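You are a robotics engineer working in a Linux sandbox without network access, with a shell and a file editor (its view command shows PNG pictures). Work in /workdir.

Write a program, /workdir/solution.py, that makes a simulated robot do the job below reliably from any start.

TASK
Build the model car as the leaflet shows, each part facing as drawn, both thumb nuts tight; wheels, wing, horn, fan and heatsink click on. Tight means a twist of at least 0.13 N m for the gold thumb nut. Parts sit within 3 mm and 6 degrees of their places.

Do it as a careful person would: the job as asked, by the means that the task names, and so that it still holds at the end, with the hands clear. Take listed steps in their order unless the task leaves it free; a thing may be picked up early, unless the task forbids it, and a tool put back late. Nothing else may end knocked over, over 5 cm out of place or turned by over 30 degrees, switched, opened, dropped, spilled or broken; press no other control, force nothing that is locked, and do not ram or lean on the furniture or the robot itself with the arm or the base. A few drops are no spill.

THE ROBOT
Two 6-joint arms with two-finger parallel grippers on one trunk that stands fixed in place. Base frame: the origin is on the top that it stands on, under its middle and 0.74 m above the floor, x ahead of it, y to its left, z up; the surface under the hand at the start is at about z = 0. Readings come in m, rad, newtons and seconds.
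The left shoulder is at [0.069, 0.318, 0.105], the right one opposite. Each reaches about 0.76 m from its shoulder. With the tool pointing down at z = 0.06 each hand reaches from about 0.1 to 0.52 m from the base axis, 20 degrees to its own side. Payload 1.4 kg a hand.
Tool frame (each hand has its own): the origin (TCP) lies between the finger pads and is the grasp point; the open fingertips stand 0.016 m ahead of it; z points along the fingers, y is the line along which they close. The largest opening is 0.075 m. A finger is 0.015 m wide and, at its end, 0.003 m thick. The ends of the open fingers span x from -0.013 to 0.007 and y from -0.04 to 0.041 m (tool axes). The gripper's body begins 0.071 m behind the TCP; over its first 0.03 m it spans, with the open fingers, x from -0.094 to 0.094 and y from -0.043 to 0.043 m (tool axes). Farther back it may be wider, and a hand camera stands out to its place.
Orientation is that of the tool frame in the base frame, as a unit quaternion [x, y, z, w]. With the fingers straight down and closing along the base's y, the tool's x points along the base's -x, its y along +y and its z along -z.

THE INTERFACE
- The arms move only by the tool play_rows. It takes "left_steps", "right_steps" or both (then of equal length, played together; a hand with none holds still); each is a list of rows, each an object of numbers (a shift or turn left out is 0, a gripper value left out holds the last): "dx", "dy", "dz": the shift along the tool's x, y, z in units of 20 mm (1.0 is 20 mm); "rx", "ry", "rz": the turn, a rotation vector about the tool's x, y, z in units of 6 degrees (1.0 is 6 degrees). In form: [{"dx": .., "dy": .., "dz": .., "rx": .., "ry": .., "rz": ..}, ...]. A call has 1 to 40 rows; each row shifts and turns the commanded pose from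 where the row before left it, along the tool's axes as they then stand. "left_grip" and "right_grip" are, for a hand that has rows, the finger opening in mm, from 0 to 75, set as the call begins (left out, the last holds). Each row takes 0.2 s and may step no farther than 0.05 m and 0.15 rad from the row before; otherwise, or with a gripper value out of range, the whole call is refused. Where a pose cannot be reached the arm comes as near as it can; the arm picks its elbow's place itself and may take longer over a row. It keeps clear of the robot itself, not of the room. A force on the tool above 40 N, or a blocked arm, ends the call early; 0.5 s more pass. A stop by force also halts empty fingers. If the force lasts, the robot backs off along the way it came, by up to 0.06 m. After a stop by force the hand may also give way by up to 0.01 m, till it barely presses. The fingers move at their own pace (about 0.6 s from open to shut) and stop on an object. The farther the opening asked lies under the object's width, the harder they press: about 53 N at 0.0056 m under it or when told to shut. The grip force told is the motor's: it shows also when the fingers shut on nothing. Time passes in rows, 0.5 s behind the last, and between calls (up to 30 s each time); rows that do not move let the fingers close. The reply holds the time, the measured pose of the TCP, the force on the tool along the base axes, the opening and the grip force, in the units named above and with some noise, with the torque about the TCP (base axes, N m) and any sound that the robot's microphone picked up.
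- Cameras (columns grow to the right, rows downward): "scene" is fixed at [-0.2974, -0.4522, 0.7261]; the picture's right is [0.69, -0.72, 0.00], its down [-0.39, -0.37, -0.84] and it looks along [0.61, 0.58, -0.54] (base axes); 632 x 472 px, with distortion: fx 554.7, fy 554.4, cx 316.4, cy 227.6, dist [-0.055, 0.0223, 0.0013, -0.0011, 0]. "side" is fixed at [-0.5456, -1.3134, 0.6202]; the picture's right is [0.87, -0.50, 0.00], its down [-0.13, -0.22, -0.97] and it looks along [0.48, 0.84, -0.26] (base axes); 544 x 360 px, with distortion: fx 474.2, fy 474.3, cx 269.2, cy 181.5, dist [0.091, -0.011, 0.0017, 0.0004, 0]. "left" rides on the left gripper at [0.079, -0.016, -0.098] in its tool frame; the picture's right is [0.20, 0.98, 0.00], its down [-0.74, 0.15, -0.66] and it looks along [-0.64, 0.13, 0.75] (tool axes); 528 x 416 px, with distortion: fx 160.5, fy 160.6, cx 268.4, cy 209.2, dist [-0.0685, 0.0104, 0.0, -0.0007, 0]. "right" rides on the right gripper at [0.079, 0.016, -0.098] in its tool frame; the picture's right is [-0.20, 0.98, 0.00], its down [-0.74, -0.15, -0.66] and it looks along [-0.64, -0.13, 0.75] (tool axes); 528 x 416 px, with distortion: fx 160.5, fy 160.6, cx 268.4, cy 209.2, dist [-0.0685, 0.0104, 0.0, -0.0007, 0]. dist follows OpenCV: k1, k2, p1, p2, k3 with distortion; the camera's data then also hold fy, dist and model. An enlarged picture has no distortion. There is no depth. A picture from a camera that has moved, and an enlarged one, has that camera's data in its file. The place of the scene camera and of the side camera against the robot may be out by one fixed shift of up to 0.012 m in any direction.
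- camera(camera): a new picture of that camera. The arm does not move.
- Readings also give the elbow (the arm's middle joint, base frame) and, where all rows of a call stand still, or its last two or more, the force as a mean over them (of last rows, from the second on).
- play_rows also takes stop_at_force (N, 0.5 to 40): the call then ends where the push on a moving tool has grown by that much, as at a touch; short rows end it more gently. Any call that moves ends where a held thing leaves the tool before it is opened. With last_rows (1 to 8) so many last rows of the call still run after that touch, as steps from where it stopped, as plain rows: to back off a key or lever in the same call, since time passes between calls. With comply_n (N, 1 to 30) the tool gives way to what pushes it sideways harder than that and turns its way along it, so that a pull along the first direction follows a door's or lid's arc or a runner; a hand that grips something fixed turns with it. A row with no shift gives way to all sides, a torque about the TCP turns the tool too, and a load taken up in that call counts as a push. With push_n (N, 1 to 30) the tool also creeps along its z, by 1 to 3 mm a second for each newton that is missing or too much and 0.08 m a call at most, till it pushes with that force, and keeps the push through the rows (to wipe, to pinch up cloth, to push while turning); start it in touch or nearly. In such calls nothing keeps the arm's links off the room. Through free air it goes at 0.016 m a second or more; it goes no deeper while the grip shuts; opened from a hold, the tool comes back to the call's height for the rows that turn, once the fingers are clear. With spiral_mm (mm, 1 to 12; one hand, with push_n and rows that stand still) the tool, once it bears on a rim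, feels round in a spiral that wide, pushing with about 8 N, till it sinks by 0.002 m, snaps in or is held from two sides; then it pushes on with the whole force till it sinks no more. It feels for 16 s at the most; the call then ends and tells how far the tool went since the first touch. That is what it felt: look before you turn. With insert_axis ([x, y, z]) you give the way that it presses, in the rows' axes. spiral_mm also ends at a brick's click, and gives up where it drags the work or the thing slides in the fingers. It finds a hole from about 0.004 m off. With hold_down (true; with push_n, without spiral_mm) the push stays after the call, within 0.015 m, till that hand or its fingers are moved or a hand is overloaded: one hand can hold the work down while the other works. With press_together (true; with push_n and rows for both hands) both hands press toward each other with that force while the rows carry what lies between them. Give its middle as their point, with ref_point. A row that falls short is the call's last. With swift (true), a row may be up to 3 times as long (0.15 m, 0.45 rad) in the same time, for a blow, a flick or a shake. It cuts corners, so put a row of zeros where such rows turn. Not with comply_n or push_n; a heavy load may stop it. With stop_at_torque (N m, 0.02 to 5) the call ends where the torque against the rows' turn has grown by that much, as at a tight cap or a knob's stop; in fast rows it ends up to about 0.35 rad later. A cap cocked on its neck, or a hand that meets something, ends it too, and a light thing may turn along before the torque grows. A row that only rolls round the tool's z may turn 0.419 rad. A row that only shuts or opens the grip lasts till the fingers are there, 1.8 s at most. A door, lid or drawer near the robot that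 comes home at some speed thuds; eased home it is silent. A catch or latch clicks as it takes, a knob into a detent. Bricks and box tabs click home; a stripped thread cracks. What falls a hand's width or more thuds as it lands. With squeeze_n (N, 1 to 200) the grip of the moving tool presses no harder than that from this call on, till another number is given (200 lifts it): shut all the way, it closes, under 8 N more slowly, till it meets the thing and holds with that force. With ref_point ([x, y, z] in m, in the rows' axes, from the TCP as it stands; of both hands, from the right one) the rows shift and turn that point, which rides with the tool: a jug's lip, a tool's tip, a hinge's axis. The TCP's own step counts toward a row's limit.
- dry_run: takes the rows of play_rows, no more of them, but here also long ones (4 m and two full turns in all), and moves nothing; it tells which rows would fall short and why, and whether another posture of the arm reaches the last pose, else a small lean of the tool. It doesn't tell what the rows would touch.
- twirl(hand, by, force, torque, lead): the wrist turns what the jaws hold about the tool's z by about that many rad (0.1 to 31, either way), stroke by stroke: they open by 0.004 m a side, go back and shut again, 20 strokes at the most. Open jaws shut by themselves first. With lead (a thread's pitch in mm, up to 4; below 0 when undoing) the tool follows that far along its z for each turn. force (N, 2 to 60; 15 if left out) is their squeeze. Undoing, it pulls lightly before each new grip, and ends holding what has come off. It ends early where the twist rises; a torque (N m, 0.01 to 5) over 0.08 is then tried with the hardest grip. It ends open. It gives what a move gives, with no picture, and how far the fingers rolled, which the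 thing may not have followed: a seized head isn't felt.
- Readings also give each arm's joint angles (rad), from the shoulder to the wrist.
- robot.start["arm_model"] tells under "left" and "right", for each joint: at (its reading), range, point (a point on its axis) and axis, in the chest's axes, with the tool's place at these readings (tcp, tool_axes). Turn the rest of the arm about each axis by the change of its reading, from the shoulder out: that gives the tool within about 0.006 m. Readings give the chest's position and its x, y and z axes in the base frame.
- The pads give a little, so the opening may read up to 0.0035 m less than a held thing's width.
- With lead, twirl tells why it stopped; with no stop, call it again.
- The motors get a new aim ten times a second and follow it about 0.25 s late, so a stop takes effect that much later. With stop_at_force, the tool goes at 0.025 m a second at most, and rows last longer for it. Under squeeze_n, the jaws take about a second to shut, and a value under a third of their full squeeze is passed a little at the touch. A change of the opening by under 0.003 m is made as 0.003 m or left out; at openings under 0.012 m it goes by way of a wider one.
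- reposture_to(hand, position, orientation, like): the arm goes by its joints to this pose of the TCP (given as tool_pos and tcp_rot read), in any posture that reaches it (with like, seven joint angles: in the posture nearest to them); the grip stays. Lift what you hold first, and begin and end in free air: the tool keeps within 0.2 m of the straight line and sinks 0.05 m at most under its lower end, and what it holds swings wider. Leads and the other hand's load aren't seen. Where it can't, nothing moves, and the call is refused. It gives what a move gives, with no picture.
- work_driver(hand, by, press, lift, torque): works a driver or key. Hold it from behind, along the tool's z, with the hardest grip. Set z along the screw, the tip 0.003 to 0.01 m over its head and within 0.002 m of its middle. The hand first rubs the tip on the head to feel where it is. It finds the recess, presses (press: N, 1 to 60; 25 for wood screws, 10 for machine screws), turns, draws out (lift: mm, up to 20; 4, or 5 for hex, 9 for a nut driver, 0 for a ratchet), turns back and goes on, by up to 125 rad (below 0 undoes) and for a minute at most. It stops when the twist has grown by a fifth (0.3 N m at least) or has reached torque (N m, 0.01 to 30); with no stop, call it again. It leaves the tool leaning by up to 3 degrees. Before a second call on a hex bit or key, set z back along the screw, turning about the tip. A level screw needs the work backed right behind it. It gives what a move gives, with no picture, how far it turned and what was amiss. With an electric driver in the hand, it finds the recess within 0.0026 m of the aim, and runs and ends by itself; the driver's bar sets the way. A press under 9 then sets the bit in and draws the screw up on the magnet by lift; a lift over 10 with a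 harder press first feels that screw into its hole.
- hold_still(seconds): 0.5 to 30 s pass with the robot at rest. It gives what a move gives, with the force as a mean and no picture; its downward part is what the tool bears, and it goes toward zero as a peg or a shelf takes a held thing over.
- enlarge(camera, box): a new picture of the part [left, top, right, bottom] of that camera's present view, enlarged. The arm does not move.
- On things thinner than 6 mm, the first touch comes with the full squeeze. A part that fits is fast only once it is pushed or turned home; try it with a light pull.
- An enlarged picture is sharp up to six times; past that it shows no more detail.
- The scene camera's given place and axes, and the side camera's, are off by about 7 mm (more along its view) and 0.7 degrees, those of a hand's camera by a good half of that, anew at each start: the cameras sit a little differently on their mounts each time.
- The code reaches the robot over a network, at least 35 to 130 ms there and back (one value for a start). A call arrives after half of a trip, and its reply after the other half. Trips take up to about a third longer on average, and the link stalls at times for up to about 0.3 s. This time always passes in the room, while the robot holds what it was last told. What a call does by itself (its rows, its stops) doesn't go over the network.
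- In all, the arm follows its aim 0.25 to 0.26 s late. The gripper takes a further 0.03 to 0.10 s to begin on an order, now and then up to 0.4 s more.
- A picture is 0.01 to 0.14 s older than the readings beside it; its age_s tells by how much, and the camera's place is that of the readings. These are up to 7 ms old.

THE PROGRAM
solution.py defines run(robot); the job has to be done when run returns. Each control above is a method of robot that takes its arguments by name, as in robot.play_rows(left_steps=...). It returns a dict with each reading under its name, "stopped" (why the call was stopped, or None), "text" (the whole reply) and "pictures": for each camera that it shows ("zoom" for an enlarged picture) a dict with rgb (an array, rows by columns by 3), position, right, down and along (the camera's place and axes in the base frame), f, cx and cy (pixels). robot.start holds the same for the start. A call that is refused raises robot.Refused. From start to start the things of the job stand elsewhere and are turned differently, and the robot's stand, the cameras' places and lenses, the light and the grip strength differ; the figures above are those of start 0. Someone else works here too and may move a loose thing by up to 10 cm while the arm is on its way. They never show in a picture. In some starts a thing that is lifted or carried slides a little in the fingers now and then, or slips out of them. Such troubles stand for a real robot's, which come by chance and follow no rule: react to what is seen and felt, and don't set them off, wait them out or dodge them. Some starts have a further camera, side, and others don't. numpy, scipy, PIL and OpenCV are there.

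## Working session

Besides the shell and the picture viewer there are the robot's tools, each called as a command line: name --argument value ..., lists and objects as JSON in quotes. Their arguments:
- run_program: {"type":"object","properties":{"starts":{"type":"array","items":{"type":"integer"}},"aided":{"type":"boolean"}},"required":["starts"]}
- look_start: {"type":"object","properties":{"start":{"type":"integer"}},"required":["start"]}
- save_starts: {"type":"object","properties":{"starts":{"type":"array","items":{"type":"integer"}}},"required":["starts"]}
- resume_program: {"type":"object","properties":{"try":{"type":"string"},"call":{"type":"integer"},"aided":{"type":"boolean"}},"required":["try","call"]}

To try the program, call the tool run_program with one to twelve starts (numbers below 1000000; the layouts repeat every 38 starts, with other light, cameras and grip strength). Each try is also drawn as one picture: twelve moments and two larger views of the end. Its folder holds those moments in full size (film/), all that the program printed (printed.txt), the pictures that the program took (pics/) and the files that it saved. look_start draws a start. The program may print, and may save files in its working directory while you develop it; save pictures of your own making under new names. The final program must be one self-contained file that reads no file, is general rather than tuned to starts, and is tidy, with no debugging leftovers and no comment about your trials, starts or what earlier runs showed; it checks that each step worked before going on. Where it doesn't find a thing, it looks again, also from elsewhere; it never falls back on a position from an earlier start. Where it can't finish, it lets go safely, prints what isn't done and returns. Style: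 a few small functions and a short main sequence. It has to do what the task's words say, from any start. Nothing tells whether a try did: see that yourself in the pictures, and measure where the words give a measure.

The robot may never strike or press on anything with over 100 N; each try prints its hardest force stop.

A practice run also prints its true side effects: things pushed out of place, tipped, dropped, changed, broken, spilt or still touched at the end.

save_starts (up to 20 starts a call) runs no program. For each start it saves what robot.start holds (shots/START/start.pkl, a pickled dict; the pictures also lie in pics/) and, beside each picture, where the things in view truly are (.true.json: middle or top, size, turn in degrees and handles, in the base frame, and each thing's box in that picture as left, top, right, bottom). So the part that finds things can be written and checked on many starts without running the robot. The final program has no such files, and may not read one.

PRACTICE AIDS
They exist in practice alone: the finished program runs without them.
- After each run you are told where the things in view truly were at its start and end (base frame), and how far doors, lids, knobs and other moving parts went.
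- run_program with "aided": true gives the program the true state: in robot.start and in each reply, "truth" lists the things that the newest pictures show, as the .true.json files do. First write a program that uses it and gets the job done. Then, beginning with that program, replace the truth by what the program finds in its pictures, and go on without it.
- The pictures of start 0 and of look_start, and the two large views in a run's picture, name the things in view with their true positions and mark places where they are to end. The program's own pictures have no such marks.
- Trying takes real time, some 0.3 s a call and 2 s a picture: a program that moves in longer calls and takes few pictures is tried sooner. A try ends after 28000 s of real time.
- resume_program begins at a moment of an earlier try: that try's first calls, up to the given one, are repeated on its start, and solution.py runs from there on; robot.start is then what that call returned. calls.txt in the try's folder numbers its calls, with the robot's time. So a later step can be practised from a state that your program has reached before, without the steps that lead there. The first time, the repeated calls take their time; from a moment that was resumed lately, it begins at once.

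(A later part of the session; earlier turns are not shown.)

run_program --starts '[134,135,136,137,138,139,140,141,142,143,144,145]'

```text
start 134: the program ran to its end; ended at 3993 s after 2762 calls; force stops 0; side effects: none; picture: runs/046_start134/film.png
truly, at the start (base frame, m): car motor middle [0.105, -0.077, 0.022], turned -141.0 degrees; steering servo middle [0.184, 0.256, 0.017], turned 60.0 degrees; yellow receiver middle [0.151, 0.418, 0.009], turned 26.0 degrees; green speed controller middle [0.059, 0.444, 0.012], turned 158.0 degrees; hardcase battery middle [0.189, 0.166, 0.012], turned -178.0 degrees; battery strap middle [0.245, 0.28, 0.012], turned -90.0 degrees; front bumper middle [0.267, 0.602, 0.008], turned 53.0 degrees; body post middle [0.475, 0.64, 0.04], turned -90.0 degrees; body post middle [0.475, 0.59, 0.04], turned -90.0 degrees; aerial tube middle [0.474, 0.537, 0.061], turned -90.0 degrees; motor heatsink middle [0.382, -0.132, 0.009], turned 31.0 degrees; steering horn middle [0.225, 0.396, 0.006], turned -127.0 degrees; cooling fan middle [0.389, 0.632, 0.006], turned 23.0 degrees; gold thumb nut middle [0.645, 0.563, 0.007], turned 2.0 degrees; gold thumb nut middle [0.496, 0.471, 0.007], turned -27.0 degrees; rear wing middle [0.266, -0.021, 0.011], turned 123.0 degrees
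truly, at the end (base frame, m): car motor middle [0.384, 0.155, 0.055], turned -90.0 degrees; steering servo middle [0.421, 0.349, 0.05], turned -90.0 degrees; yellow receiver middle [0.422, 0.295, 0.042], turned -90.0 degrees; green speed controller middle [0.421, 0.238, 0.045], turned -90.0 degrees; hardcase battery middle [0.363, 0.273, 0.045], turned 90.0 degrees; battery strap middle [0.362, 0.274, 0.059], turned -91.0 degrees; front bumper middle [0.391, 0.445, 0.041], turned -90.0 degrees; body post middle [0.361, 0.441, 0.068], turned -106.0 degrees; body post middle [0.421, 0.44, 0.068], turned -105.0 degrees; aerial tube middle [0.444, 0.196, 0.089], turned -135.0 degrees; motor heatsink middle [0.392, 0.155, 0.08], turned 90.0 degrees; steering horn middle [0.413, 0.359, 0.067], turned -88.0 degrees; cooling fan middle [0.421, 0.238, 0.059], turned -1.0 degrees; gold thumb nut middle [0.635, 0.558, 0.011], turned -81.0 degrees; gold thumb nut middle [0.362, 0.215, 0.068], turned -96.0 degrees; rear wing middle [0.39, 0.088, 0.107], turned -91.0 degrees

start 135: the program ran to its end; ended at 1999 s after 1606 calls; force stops 0; side effects: car wheel0 is still touched; picture: runs/046_start135/film.png
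truly, at the start (base frame, m): car motor middle [0.22, -0.328, 0.022], turned -87.0 degrees; steering servo middle [0.273, 0.14, 0.017], turned -167.0 degrees; yellow receiver middle [0.352, 0.194, 0.009], turned 2.0 degrees; green speed controller middle [0.386, 0.386, 0.012], turned 50.0 degrees; hardcase battery middle [0.148, -0.088, 0.012], turned -175.0 degrees; battery strap middle [0.245, -0.07, 0.012], turned -90.0 degrees; front bumper middle [0.537, 0.259, 0.008], turned 3.0 degrees; body post middle [0.475, 0.29, 0.04], turned -90.0 degrees; body post middle [0.475, 0.24, 0.04], turned -90.0 degrees; aerial tube middle [0.474, 0.187, 0.061], turned -90.0 degrees; motor heatsink middle [0.168, -0.192, 0.009], turned 167.0 degrees; steering horn middle [0.101, 0.165, 0.006], turned 153.0 degrees; cooling fan middle [0.338, 0.135, 0.006], turned 37.0 degrees; gold thumb nut middle [0.194, 0.08, 0.007], turned 119.0 degrees; gold thumb nut middle [0.225, 0.331, 0.007], turned -154.0 degrees; rear wing middle [0.319, -0.403, 0.011], turned 7.0 degrees
truly, at the end (base frame, m): car motor middle [0.372, -0.192, 0.058], turned -94.0 degrees; steering servo middle [0.422, -0.001, 0.051], turned -94.0 degrees; yellow receiver middle [0.418, -0.055, 0.043], turned -94.0 degrees; green speed controller middle [0.415, -0.111, 0.046], turned 86.0 degrees; hardcase battery middle [0.358, -0.071, 0.049], turned -94.0 degrees; battery strap middle [0.359, -0.071, 0.064], turned -94.0 degrees; front bumper middle [0.397, 0.097, 0.044], turned -94.0 degrees; body post middle [0.369, 0.095, 0.073], turned -124.0 degrees; body post middle [0.429, 0.091, 0.069], turned -108.0 degrees; aerial tube middle [0.43, -0.154, 0.089], turned -96.0 degrees; motor heatsink middle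 [0.382, -0.192, 0.083], turned -94.0 degrees; steering horn middle [0.416, 0.009, 0.068], turned -93.0 degrees; cooling fan middle [0.415, -0.111, 0.06], turned -4.0 degrees; gold thumb nut middle [0.355, -0.131, 0.073], turned 172.0 degrees; gold thumb nut middle [0.363, -0.013, 0.073], turned 5.0 degrees; rear wing middle [0.376, -0.259, 0.11], turned -94.0 degrees

start 136: the program ran to its end; ended at 2913 s after 2021 calls; force stops 0; side effects: none; picture: runs/046_start136/film.png
truly, at the start (base frame, m): car motor middle [0.242, 0.052, 0.022], turned -45.0 degrees; steering servo middle [0.164, 0.357, 0.017], turned -4.0 degrees; yellow receiver middle [0.317, 0.72, 0.009], turned -43.0 degrees; green speed controller middle [0.257, 0.757, 0.012], turned 81.0 degrees; hardcase battery middle [0.109, 0.151, 0.012], turned -128.0 degrees; battery strap middle [0.245, 0.33, 0.012], turned -90.0 degrees; front bumper middle [0.555, 0.698, 0.008], turned -9.0 degrees; body post middle [0.475, 0.69, 0.04], turned -90.0 degrees; body post middle [0.475, 0.64, 0.04], turned -90.0 degrees; aerial tube middle [0.474, 0.587, 0.061], turned -90.0 degrees; motor heatsink middle [0.206, -0.062, 0.009], turned -172.0 degrees; steering horn middle [0.47, 0.51, 0.006], turned 115.0 degrees; cooling fan middle [0.162, 0.534, 0.006], turned 80.0 degrees; gold thumb nut middle [0.379, 0.615, 0.007], turned -90.0 degrees; rear wing middle [0.304, -0.083, 0.011], turned -169.0 degrees; car wheel middle [0.44, 0.039, 0.034], turned -90.0 degrees
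truly, at the end (base frame, m): car motor middle [0.385, 0.205, 0.055], turned -90.0 degrees; steering servo middle [0.421, 0.399, 0.05], turned -90.0 degrees; yellow receiver middle [0.421, 0.345, 0.042], turned -90.0 degrees; green speed controller middle [0.421, 0.289, 0.045], turned -90.0 degrees; hardcase battery middle [0.362, 0.324, 0.045], turned 90.0 degrees; battery strap middle [0.362, 0.324, 0.059], turned -90.0 degrees; front bumper middle [0.389, 0.494, 0.041], turned -90.0 degrees; body post middle [0.359, 0.49, 0.068], turned -105.0 degrees; body post middle [0.419, 0.49, 0.068], turned -104.0 degrees; aerial tube middle [0.489, 0.24, 0.003], turned 144.0 degrees; motor heatsink middle [0.393, 0.205, 0.08], turned -90.0 degrees; steering horn middle [0.413, 0.409, 0.067], turned -90.0 degrees; cooling fan middle [0.421, 0.289, 0.059], turned 90.0 degrees; gold thumb nut middle [0.362, 0.264, 0.068], turned -167.0 degrees; gold thumb nut middle [0.362, 0.382, 0.068], turned -91.0 degrees; rear wing middle [0.391, 0.138, 0.107], turned -90.0 degrees

start 137: the program ran to its end; ended at 2166 s after 1771 calls; force stops 0; side effects: none; picture: runs/046_start137/film.png
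truly, at the start (base frame, m): car motor middle [0.163, -0.239, 0.022], turned -109.0 degrees; steering servo middle [0.107, 0.155, 0.017], turned 12.0 degrees; yellow receiver middle [0.367, 0.379, 0.009], turned -156.0 degrees; green speed controller middle [0.596, 0.338, 0.012], turned 159.0 degrees; hardcase battery middle [0.172, -0.121, 0.012], turned -116.0 degrees; battery strap middle [0.245, 0.03, 0.012], turned -90.0 degrees; front bumper middle [0.181, 0.333, 0.008], turned 44.0 degrees; body post middle [0.475, 0.39, 0.04], turned -90.0 degrees; body post middle [0.475, 0.34, 0.04], turned -90.0 degrees; aerial tube middle [0.474, 0.287, 0.061], turned -90.0 degrees; motor heatsink middle [0.551, -0.409, 0.009], turned -138.0 degrees; steering horn middle [0.3, 0.04, 0.006], turned -87.0 degrees; cooling fan middle [0.223, 0.436, 0.006], turned -120.0 degrees; gold thumb nut middle [0.154, -0.026, 0.007], turned -139.0 degrees; gold thumb nut middle [0.163, 0.187, 0.007], turned -14.0 degrees; rear wing middle [0.262, -0.352, 0.011], turned 74.0 degrees
truly, at the end (base frame, m): car motor middle [0.385, -0.096, 0.055], turned -89.0 degrees; steering servo middle [0.421, 0.098, 0.05], turned -89.0 degrees; yellow receiver middle [0.421, 0.045, 0.042], turned -89.0 degrees; green speed controller middle [0.421, -0.011, 0.045], turned 90.0 degrees; hardcase battery middle [0.362, 0.023, 0.045], turned -89.0 degrees; battery strap middle [0.363, 0.023, 0.059], turned -90.0 degrees; front bumper middle [0.389, 0.195, 0.041], turned -90.0 degrees; body post middle [0.359, 0.19, 0.068], turned -120.0 degrees; body post middle [0.419, 0.19, 0.068], turned -104.0 degrees; aerial tube middle [0.437, -0.051, 0.089], turned -136.0 degrees; motor heatsink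 middle [0.393, -0.095, 0.08], turned -90.0 degrees; steering horn middle [0.413, 0.108, 0.067], turned -89.0 degrees; cooling fan middle [0.421, -0.011, 0.059], turned 180.0 degrees; gold thumb nut middle [0.362, 0.082, 0.068], turned -149.0 degrees; gold thumb nut middle [0.362, -0.036, 0.068], turned -111.0 degrees; rear wing middle [0.391, -0.162, 0.107], turned -89.0 degrees

start 138: the program ran to its end; ended at 3488 s after 2503 calls; force stops 0; side effects: none; picture: runs/046_start138/film.png
truly, at the start (base frame, m): car motor middle [0.215, -0.412, 0.022], turned -151.0 degrees; steering servo middle [0.157, 0.13, 0.017], turned -176.0 degrees; yellow receiver middle [0.249, 0.393, 0.009], turned -179.0 degrees; green speed controller middle [0.563, 0.32, 0.012], turned -160.0 degrees; hardcase battery middle [0.12, -0.022, 0.012], turned -58.0 degrees; battery strap middle [0.242, 0.029, 0.012], turned -92.0 degrees; front bumper middle [0.326, 0.281, 0.008], turned -57.0 degrees; body post middle [0.475, 0.39, 0.04], turned -90.0 degrees; body post middle [0.475, 0.34, 0.04], turned -90.0 degrees; aerial tube middle [0.474, 0.287, 0.061], turned -90.0 degrees; motor heatsink middle [0.598, -0.215, 0.009], turned 74.0 degrees; steering horn middle [0.462, 0.134, 0.006], turned -148.0 degrees; cooling fan middle [0.324, 0.416, 0.006], turned 118.0 degrees; gold thumb nut middle [0.248, 0.468, 0.007], turned -24.0 degrees; gold thumb nut middle [0.165, 0.272, 0.007], turned -104.0 degrees; rear wing middle [0.309, -0.246, 0.011], turned -77.0 degrees
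truly, at the end (base frame, m): car motor middle [0.385, -0.099, 0.055], turned -90.0 degrees; steering servo middle [0.421, 0.096, 0.05], turned -90.0 degrees; yellow receiver middle [0.421, 0.042, 0.042], turned 90.0 degrees; hardcase battery middle [0.362, 0.021, 0.045], turned -90.0 degrees; front bumper middle [0.389, 0.192, 0.041], turned -90.0 degrees; body post middle [0.359, 0.188, 0.068], turned -121.0 degrees; body post middle [0.419, 0.188, 0.068], turned -122.0 degrees; motor heatsink middle [0.253, -0.183, 0.009], turned -22.0 degrees; cooling fan middle [0.421, -0.014, 0.059], turned 90.0 degrees; rear wing middle [0.391, -0.165, 0.107], turned -89.0 degrees; car wheel middle [0.312, 0.139, 0.054], turned -90.0 degrees; car wheel middle [0.478, -0.261, 0.018], turned -82.0 degrees; car wheel middle [0.313, -0.128, 0.054], turned -90.0 degrees; car wheel middle [0.52, -0.329, 0.034], turned -90.0 degrees

start 139: the program ran to its end; ended at 3234 s after 2351 calls; force stops 0; side effects: none; picture: runs/046_start139/film.png
truly, at the start (base frame, m): car motor middle [0.103, 0.002, 0.022], turned -119.0 degrees; steering servo middle [0.492, 0.252, 0.017], turned -49.0 degrees; yellow receiver middle [0.254, 0.459, 0.009], turned -118.0 degrees; green speed controller middle [0.13, 0.66, 0.012], turned -46.0 degrees; hardcase battery middle [0.171, 0.127, 0.012], turned 20.0 degrees; battery strap middle [0.245, 0.23, 0.012], turned -90.0 degrees; front bumper middle [0.332, 0.381, 0.008], turned 163.0 degrees; body post middle [0.475, 0.59, 0.04], turned -90.0 degrees; body post middle [0.475, 0.54, 0.04], turned -90.0 degrees; aerial tube middle [0.474, 0.487, 0.061], turned -90.0 degrees; motor heatsink middle [0.27, 0.096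, 0.009], turned 72.0 degrees; steering horn middle [0.159, 0.46, 0.006], turned -152.0 degrees; cooling fan middle [0.555, 0.695, 0.006], turned 98.0 degrees; gold thumb nut middle [0.253, 0.556, 0.007], turned 3.0 degrees; gold thumb nut middle [0.579, 0.481, 0.007], turned 38.0 degrees; rear wing middle [0.125, -0.119, 0.011], turned -102.0 degrees
truly, at the end (base frame, m): car motor middle [0.385, 0.105, 0.055], turned -90.0 degrees; steering servo middle [0.421, 0.299, 0.05], turned -90.0 degrees; yellow receiver middle [0.421, 0.245, 0.042], turned -90.0 degrees; green speed controller middle [0.421, 0.188, 0.045], turned -90.0 degrees; hardcase battery middle [0.363, 0.223, 0.045], turned 90.0 degrees; battery strap middle [0.362, 0.223, 0.059], turned -90.0 degrees; front bumper middle [0.39, 0.395, 0.041], turned -90.0 degrees; body post middle [0.36, 0.39, 0.068], turned -105.0 degrees; body post middle [0.42, 0.39, 0.068], turned -104.0 degrees; aerial tube middle [0.437, 0.149, 0.089], turned -163.0 degrees; motor heatsink middle [0.393, 0.105, 0.08], turned 90.0 degrees; steering horn middle [0.413, 0.308, 0.067], turned -89.0 degrees; cooling fan middle [0.421, 0.188, 0.059], turned 88.0 degrees; gold thumb nut middle [0.363, 0.164, 0.068], turned -168.0 degrees; gold thumb nut middle [0.564, 0.486, 0.009], turned 49.0 degrees; rear wing middle [0.391, 0.038, 0.107], turned -91.0 degrees

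start 140: the program ran to its end; ended at 2081 s after 1416 calls; force stops 0; side effects: none; picture: runs/046_start140/film.png
truly, at the start (base frame, m): car motor middle [0.156, -0.056, 0.022], turned -163.0 degrees; steering servo middle [0.037, 0.586, 0.017], turned -77.0 degrees; green speed controller middle [0.384, 0.771, 0.012], turned -94.0 degrees; hardcase battery middle [0.169, 0.159, 0.012], turned -89.0 degrees; battery strap middle [0.145, 0.33, 0.012], turned -90.0 degrees; front bumper middle [0.205, 0.529, 0.008], turned -132.0 degrees; body post middle [0.375, 0.69, 0.04], turned -90.0 degrees; body post middle [0.375, 0.64, 0.04], turned -90.0 degrees; aerial tube middle [0.374, 0.587, 0.061], turned -90.0 degrees; motor heatsink middle [0.238, -0.115, 0.009], turned -71.0 degrees; cooling fan middle [0.304, 0.565, 0.006], turned -142.0 degrees; gold thumb nut middle [-0.011, 0.455, 0.007], turned 24.0 degrees; gold thumb nut middle [0.383, 0.406, 0.007], turned -110.0 degrees; rear wing middle [0.256, 0.047, 0.011], turned -17.0 degrees; car wheel middle [0.34, 0.039, 0.034], turned -90.0 degrees; car wheel middle [0.42, 0.039, 0.034], turned -90.0 degrees
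truly, at the end (base frame, m): car motor middle [0.285, 0.204, 0.055], turned -90.0 degrees; steering servo middle [0.321, 0.398, 0.05], turned -90.0 degrees; yellow receiver middle [0.321, 0.344, 0.042], turned 90.0 degrees; green speed controller middle [0.321, 0.288, 0.045], turned 90.0 degrees; hardcase battery middle [0.262, 0.323, 0.045], turned 90.0 degrees; battery strap middle [0.262, 0.324, 0.059], turned -90.0 degrees; front bumper middle [0.29, 0.494, 0.041], turned -90.0 degrees; body post middle [0.26, 0.49, 0.068], turned -90.0 degrees; body post middle [0.32, 0.49, 0.068], turned -105.0 degrees; aerial tube middle [0.32, 0.241, 0.036], turned 73.0 degrees; motor heatsink middle [0.293, 0.204, 0.08], turned 90.0 degrees; gold thumb nut middle [0.262, 0.264, 0.068], turned -129.0 degrees; gold thumb nut middle [0.262, 0.382, 0.068], turned -8.0 degrees; rear wing middle [0.29, 0.137, 0.107], turned -89.0 degrees; car wheel middle [0.213, 0.442, 0.054], turned -90.0 degrees; car wheel middle [0.368, 0.442, 0.054], turned -90.0 degrees

start 141: the program ran to its end; ended at 2715 s after 1940 calls; force stops 0; side effects: none; picture: runs/046_start141/film.png
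truly, at the start (base frame, m): car motor middle [0.504, -0.127, 0.022], turned 100.0 degrees; steering servo middle [0.195, 0.539, 0.017], turned -110.0 degrees; yellow receiver middle [0.137, 0.541, 0.009], turned 59.0 degrees; green speed controller middle [0.258, 0.622, 0.012], turned 90.0 degrees; hardcase battery middle [0.127, 0.154, 0.012], turned -19.0 degrees; battery strap middle [0.195, 0.329, 0.012], turned -87.0 degrees; front bumper middle [0.306, 0.755, 0.008], turned -116.0 degrees; body post middle [0.425, 0.69, 0.04], turned -90.0 degrees; body post middle [0.425, 0.64, 0.04], turned -90.0 degrees; aerial tube middle [0.424, 0.587, 0.061], turned -90.0 degrees; motor heatsink middle [0.222, 0.215, 0.009], turned -36.0 degrees; steering horn middle [0.165, 0.676, 0.006], turned -124.0 degrees; cooling fan middle [0.553, 0.606, 0.006], turned 137.0 degrees; gold thumb nut middle [0.099, 0.479, 0.007], turned -32.0 degrees; gold thumb nut middle [0.308, 0.594, 0.007], turned -1.0 degrees; rear wing middle [0.177, -0.021, 0.011], turned -53.0 degrees
truly, at the end (base frame, m): car motor middle [0.335, 0.2, 0.055], turned -90.0 degrees; steering servo middle [0.37, 0.394, 0.05], turned -90.0 degrees; yellow receiver middle [0.37, 0.341, 0.042], turned 90.0 degrees; green speed controller middle [0.371, 0.284, 0.045], turned 90.0 degrees; hardcase battery middle [0.312, 0.319, 0.045], turned 90.0 degrees; battery strap middle [0.311, 0.318, 0.059], turned 90.0 degrees; front bumper middle [0.339, 0.49, 0.041], turned -90.0 degrees; body post middle [0.309, 0.486, 0.068], turned -90.0 degrees; body post middle [0.369, 0.486, 0.068], turned -104.0 degrees; aerial tube middle [0.388, 0.242, 0.089], turned -156.0 degrees; motor heatsink middle [0.343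, 0.201, 0.08], turned -90.0 degrees; steering horn middle [0.362, 0.404, 0.067], turned -89.0 degrees; cooling fan middle [0.371, 0.284, 0.059], turned 90.0 degrees; gold thumb nut middle [0.312, 0.378, 0.068], turned -15.0 degrees; gold thumb nut middle [0.312, 0.26, 0.068], turned 95.0 degrees; rear wing middle [0.341, 0.134, 0.107], turned -90.0 degrees

start 142: the program ran to its end; ended at 2594 s after 1984 calls; force stops 0; side effects: none; picture: runs/046_start142/film.png
truly, at the start (base frame, m): car motor middle [0.126, -0.068, 0.022], turned 172.0 degrees; steering servo middle [0.178, 0.308, 0.017], turned 3.0 degrees; yellow receiver middle [0.278, 0.601, 0.009], turned 139.0 degrees; green speed controller middle [0.273, 0.391, 0.012], turned 136.0 degrees; hardcase battery middle [0.192, 0.14, 0.012], turned -83.0 degrees; battery strap middle [0.245, 0.23, 0.012], turned -90.0 degrees; front bumper middle [0.379, 0.645, 0.008], turned 133.0 degrees; body post middle [0.475, 0.59, 0.04], turned -90.0 degrees; body post middle [0.475, 0.54, 0.04], turned -90.0 degrees; aerial tube middle [0.474, 0.487, 0.061], turned -90.0 degrees; motor heatsink middle [0.29, 0.135, 0.009], turned -157.0 degrees; steering horn middle [0.366, 0.364, 0.006], turned 18.0 degrees; cooling fan middle [0.242, 0.682, 0.006], turned -24.0 degrees; gold thumb nut middle [0.313, 0.509, 0.007], turned 99.0 degrees; gold thumb nut middle [0.31, 0.327, 0.007], turned -32.0 degrees; rear wing middle [0.288, -0.15, 0.011], turned 77.0 degrees
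truly, at the end (base frame, m): car motor middle [0.384, 0.105, 0.055], turned -90.0 degrees; steering servo middle [0.178, 0.308, 0.017], turned 3.0 degrees; yellow receiver middle [0.421, 0.245, 0.042], turned 90.0 degrees; green speed controller middle [0.421, 0.188, 0.045], turned 90.0 degrees; hardcase battery middle [0.362, 0.224, 0.045], turned -90.0 degrees; battery strap middle [0.362, 0.223, 0.059], turned -90.0 degrees; front bumper middle [0.39, 0.395, 0.041], turned -91.0 degrees; body post middle [0.36, 0.391, 0.068], turned -105.0 degrees; body post middle [0.42, 0.39, 0.068], turned -104.0 degrees; aerial tube middle [0.433, 0.147, 0.089], turned -136.0 degrees; motor heatsink middle [0.392, 0.105, 0.08], turned -90.0 degrees; cooling fan middle [0.421, 0.188, 0.059], turned 90.0 degrees; gold thumb nut middle [0.362, 0.283, 0.068], turned 54.0 degrees; gold thumb nut middle [0.362, 0.165, 0.068], turned -16.0 degrees; rear wing middle [0.39, 0.038, 0.107], turned -90.0 degrees; car wheel middle [0.313, 0.343, 0.054], turned -90.0 degrees

start 143: the program ran to its end; ended at 2203 s after 1801 calls; force stops 0; side effects: none; picture: runs/046_start143/film.png
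truly, at the start (base frame, m): car motor middle [0.256, 0.073, 0.022], turned 89.0 degrees; steering servo middle [0.589, 0.524, 0.017], turned 123.0 degrees; yellow receiver middle [0.272, 0.338, 0.009], turned -143.0 degrees; green speed controller middle [0.398, 0.399, 0.012], turned 154.0 degrees; hardcase battery middle [0.367, 0.034, 0.012], turned 11.0 degrees; battery strap middle [0.245, 0.23, 0.012], turned -90.0 degrees; front bumper middle [0.516, 0.687, 0.008], turned 83.0 degrees; body post middle [0.475, 0.59, 0.04], turned -90.0 degrees; body post middle [0.475, 0.54, 0.04], turned -90.0 degrees; aerial tube middle [0.474, 0.487, 0.061], turned -90.0 degrees; motor heatsink middle [0.115, -0.07, 0.009], turned -48.0 degrees; steering horn middle [0.259, 0.43, 0.006], turned -89.0 degrees; cooling fan middle [0.139, 0.575, 0.006], turned 43.0 degrees; gold thumb nut middle [0.533, 0.59, 0.007], turned 133.0 degrees; gold thumb nut middle [0.286, 0.508, 0.007], turned 32.0 degrees; rear wing middle [0.434, -0.245, 0.011], turned 87.0 degrees
truly, at the end (base frame, m): car motor middle [0.384, 0.105, 0.055], turned -90.0 degrees; steering servo middle [0.421, 0.299, 0.05], turned -90.0 degrees; yellow receiver middle [0.421, 0.244, 0.042], turned 90.0 degrees; green speed controller middle [0.421, 0.188, 0.045], turned 90.0 degrees; hardcase battery middle [0.363, 0.223, 0.045], turned -90.0 degrees; battery strap middle [0.362, 0.223, 0.059], turned -90.0 degrees; front bumper middle [0.391, 0.395, 0.041], turned -90.0 degrees; body post middle [0.36, 0.39, 0.068], turned -101.0 degrees; body post middle [0.42, 0.39, 0.068], turned -105.0 degrees; aerial tube middle [0.436, 0.148, 0.089], turned -134.0 degrees; motor heatsink middle [0.392, 0.105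, 0.08], turned 90.0 degrees; steering horn middle [0.413, 0.309, 0.067], turned -89.0 degrees; cooling fan middle [0.421, 0.188, 0.059], turned 90.0 degrees; gold thumb nut middle [0.362, 0.282, 0.068], turned 52.0 degrees; gold thumb nut middle [0.362, 0.164, 0.068], turned 157.0 degrees; rear wing middle [0.39, 0.038, 0.107], turned -90.0 degrees

start 144: the program ran to its end; ended at 2180 s after 1682 calls; force stops 0; side effects: none; picture: runs/046_start144/film.png
truly, at the start (base frame, m): car motor middle [0.235, -0.205, 0.022], turned 104.0 degrees; steering servo middle [0.662, 0.158, 0.017], turned -133.0 degrees; yellow receiver middle [0.35, 0.178, 0.009], turned 70.0 degrees; green speed controller middle [0.27, 0.105, 0.012], turned -82.0 degrees; hardcase battery middle [0.099, -0.104, 0.012], turned 137.0 degrees; battery strap middle [0.245, -0.07, 0.012], turned -90.0 degrees; front bumper middle [0.45, 0.358, 0.008], turned 92.0 degrees; body post middle [0.475, 0.29, 0.04], turned -90.0 degrees; body post middle [0.475, 0.24, 0.04], turned -90.0 degrees; aerial tube middle [0.474, 0.187, 0.061], turned -90.0 degrees; motor heatsink middle [0.452, -0.223, 0.009], turned 158.0 degrees; steering horn middle [0.191, -0.12, 0.006], turned 163.0 degrees; cooling fan middle [0.144, -0.023, 0.006], turned 85.0 degrees; gold thumb nut middle [0.269, 0.328, 0.007], turned -21.0 degrees; gold thumb nut middle [0.338, -0.195, 0.007], turned -26.0 degrees; rear wing middle [0.287, -0.373, 0.011], turned 62.0 degrees
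truly, at the end (base frame, m): car motor middle [0.385, -0.195, 0.055], turned -90.0 degrees; steering servo middle [0.42, -0.001, 0.05], turned -90.0 degrees; yellow receiver middle [0.421, -0.055, 0.042], turned 90.0 degrees; green speed controller middle [0.421, -0.111, 0.045], turned -90.0 degrees; hardcase battery middle [0.362, -0.077, 0.045], turned 90.0 degrees; battery strap middle [0.362, -0.076, 0.059], turned -90.0 degrees; front bumper middle [0.389, 0.095, 0.041], turned -90.0 degrees; body post middle [0.359, 0.091, 0.068], turned -120.0 degrees; body post middle [0.419, 0.091, 0.068], turned -103.0 degrees; aerial tube middle [0.437, -0.15, 0.089], turned -149.0 degrees; motor heatsink middle [0.452, -0.223, 0.009], turned 158.0 degrees; steering horn middle [0.412, 0.009, 0.067], turned -89.0 degrees; cooling fan middle [0.421, -0.111, 0.059], turned 1.0 degrees; gold thumb nut middle [0.362, -0.017, 0.068], turned 157.0 degrees; gold thumb nut middle [0.362, -0.135, 0.068], turned 123.0 degrees; rear wing middle [0.391, -0.262, 0.107], turned -90.0 degrees

start 145: the program ran to its end; ended at 2294 s after 1696 calls; force stops 0; side effects: none; picture: runs/046_start145/film.png
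truly, at the start (base frame, m): car motor middle [0.214, -0.386, 0.022], turned -2.0 degrees; steering servo middle [0.174, -0.039, 0.017], turned -149.0 degrees; yellow receiver middle [0.586, 0.312, 0.009], turned 113.0 degrees; green speed controller middle [0.182, 0.227, 0.012], turned 163.0 degrees; hardcase battery middle [0.168, -0.184, 0.012], turned 3.0 degrees; battery strap middle [0.245, -0.07, 0.012], turned -90.0 degrees; front bumper middle [0.322, 0.115, 0.008], turned 177.0 degrees; body post middle [0.475, 0.29, 0.04], turned -90.0 degrees; body post middle [0.475, 0.24, 0.04], turned -90.0 degrees; aerial tube middle [0.474, 0.187, 0.061], turned -90.0 degrees; motor heatsink middle [0.176, -0.309, 0.009], turned -66.0 degrees; steering horn middle [0.304, -0.202, 0.006], turned -118.0 degrees; cooling fan middle [0.179, 0.078, 0.006], turned -42.0 degrees; gold thumb nut middle [0.364, -0.21, 0.007], turned 22.0 degrees; gold thumb nut middle [0.229, 0.358, 0.007], turned -25.0 degrees; rear wing middle [0.321, -0.372, 0.011], turned 143.0 degrees
truly, at the end (base frame, m): car motor middle [0.237, -0.392, 0.017], turned -66.0 degrees; steering servo middle [0.415, -0.602, 0.015], turned -106.0 degrees; yellow receiver middle [0.265, -0.489, 0.009], turned -11.0 degrees; green speed controller middle [0.188, -0.208, 0.017], turned -171.0 degrees; hardcase battery middle [0.378, -0.364, 0.035], turned -48.0 degrees; battery strap middle [0.378, -0.364, 0.049], turned 132.0 degrees; front bumper middle [0.053, -0.89, 0.008], turned -151.0 degrees; body post middle [0.475, 0.29, 0.04], turned -90.0 degrees; body post middle [0.475, 0.24, 0.04], turned -90.0 degrees; aerial tube middle [0.474, 0.187, 0.061], turned -90.0 degrees; motor heatsink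 middle [0.234, -0.366, 0.02], turned -64.0 degrees; steering horn middle [0.4, -0.588, 0.014], turned -106.0 degrees; cooling fan middle [0.185, -0.194, 0.017], turned 9.0 degrees; gold thumb nut middle [0.417, -0.406, 0.064], turned 46.0 degrees; gold thumb nut middle [0.357, -0.137, 0.037], turned 42.0 degrees; rear wing middle [0.325, -0.428, 0.011], turned 103.0 degrees
```

```bash
cd /workdir; cat dev/sm; echo; dev/sm 046 | cut -c1-220 | head -150; wc -l dev/src/*
```

```text
#!/bin/bash
# sm batch : troubles and the end of these runs
for d in /workdir/runs/$1*; do echo "== $(basename $d) fitted $(grep -c FITTED $d/log.txt) $(tail -1 $d/log.txt | cut -c1-100)"
grep "TROUBLE\|GIVEUP\|Error\|MISSING\|REFUSED\|stopped in\|NOTE.*left the\|out of reach" $d/log.txt | grep -v "sank and bears" | sed 's/  */ /g; s/ t[0-9]* c[0-9]*\]/]/; s/TROUBLE //' | cut -c1-${W:-110} | uniq -f1 | head -${N:-8}; done

== 046_start134 fitted 19 [2762 t3992 c480] END 20 bad 1 []
[267] the thumb nut is not where it was
[290] something is in the way of the left hand
[428] the thumb nut is not where it was
[1386] the thumb nut is nowhere to be seen
[1471] the thumb nut is not where it was
[1673] the thumb nut is nowhere to be seen
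[1685] the thumb nut is not where it was
[2038] the thumb nut is nowhere to be seen
== 046_start135 fitted 15 [1606 t1998 c247] END 16 bad 2 ['wheel']
[229] the speed controller is not where it was
[409] NOTE left stopped in row 2 (left hand): the arm was blocked (hand on something outside); the commanded p
[957] GIVEUP thumb nut
[1495] the wheel doesn't enter its seat
[1604] GIVEUP wheel
== 046_start136 fitted 19 [2021 t2912 c345] END 20 bad 1 []
[176] the bumper doesn't lie as it seemed to
[719] the thumb nut doesn't lie as it seemed to
[1124] the right arm can't reach that far
[1294] the aerial is not on its seat
[1462] the aerial is nowhere to be seen
[1630] GIVEUP aerial
== 046_start137 fitted 20 [1771 t2166 c273] END 20 bad 0 []
[159] the servo doesn't lie as it seemed to
[495] the heatsink doesn't lie as it seemed to
[1422] something is in the way of the right hand
[1531] the right arm can't reach that far
== 046_start138 fitted 17 [2503 t3487 c527] END 18 bad 2 ['wheel']
[406] the heatsink is not where it was
[517] no grasp takes the heatsink to its seat
[799] the horn doesn't lie as it seemed to
[866] no grasp takes the heatsink to its seat
[866] GIVEUP heatsink
[1521] the wheel doesn't lie as it seemed to
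[1543] the wheel sits badly in the fingers
[1692] the fingers missed the wheel
== 046_start139 fitted 19 [2351 t3233 c701] END 20 bad 1 []
[220] the thumb nut is nowhere to be seen
[446] the speed controller doesn't enter its seat
[606] the battery is not where it was
[1056] the thumb nut is nowhere to be seen
[1593] GIVEUP thumb nut
== 046_start140 fitted 19 [1416 t2080 c338] END 20 bad 1 []
[205] no grasp takes the horn to its seat
[493] GIVEUP horn
[527] NOTE left None ["left hand out of reach, approached as far as the arm can: row 1 (row 1: the arm can't t
== 046_start141 fitted 18 [1941 t2715 c746] TIMEOUT
[131] the fingers missed the fan
[140] the fan is not where it was
[151] the fan doesn't lie as it seemed to
[156] the fan is not where it was
[158] the fan is nowhere to be seen
[443] something is in the way of the left hand
[1191] the wing doesn't enter its seat
[1684] the wheel doesn't enter its seat
== 046_start142 fitted 18 [1984 t2593 c387] END 20 bad 1 []
[162] the servo is not where it was
[540] GIVEUP servo
[1661] the wheel doesn't enter its seat
== 046_start143 fitted 20 [1801 t2203 c302] END 20 bad 0 []
[186] the bumper has been moved
[236] something is in the way of the left hand
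[1534] the wheel doesn't enter its seat
== 046_start144 fitted 17 [1682 t2179 c472] END 18 bad 2 ['wheel']
[178] no grasp takes the heatsink to its seat
[601] GIVEUP heatsink
[1191] NOTE right stopped in row 27 (right hand): the held thing left the tool; the commanded pose is now the 
[1467] the wheel sits badly in the fingers
[1680] no grasp takes the wheel to its seat
[1680] GIVEUP wheel
== 046_start145 fitted 10 [1696 t2293 c332] END 11 bad 2 ['thumb nut']
[172] no grasp takes the thumb nut to its seat
[1124] GIVEUP thumb nut
[1200] the thumb nut is not on its seat
[1416] the thumb nut is nowhere to be seen
[1500] the thumb nut is not where it was
[1694] the thumb nut is nowhere to be seen
[1694] GIVEUP thumb nut
   210 dev/src/10_geometry.py
    32 dev/src/20_kinematics.py
   159 dev/src/30_models.py
   174 dev/src/40_vision.py
    23 dev/src/45_dev.py
   309 dev/src/50_arm.py
   205 dev/src/60_cell.py
   135 dev/src/70_survey.py
   222 dev/src/80_plan.py
   632 dev/src/90_handle.py
  2101 total
```

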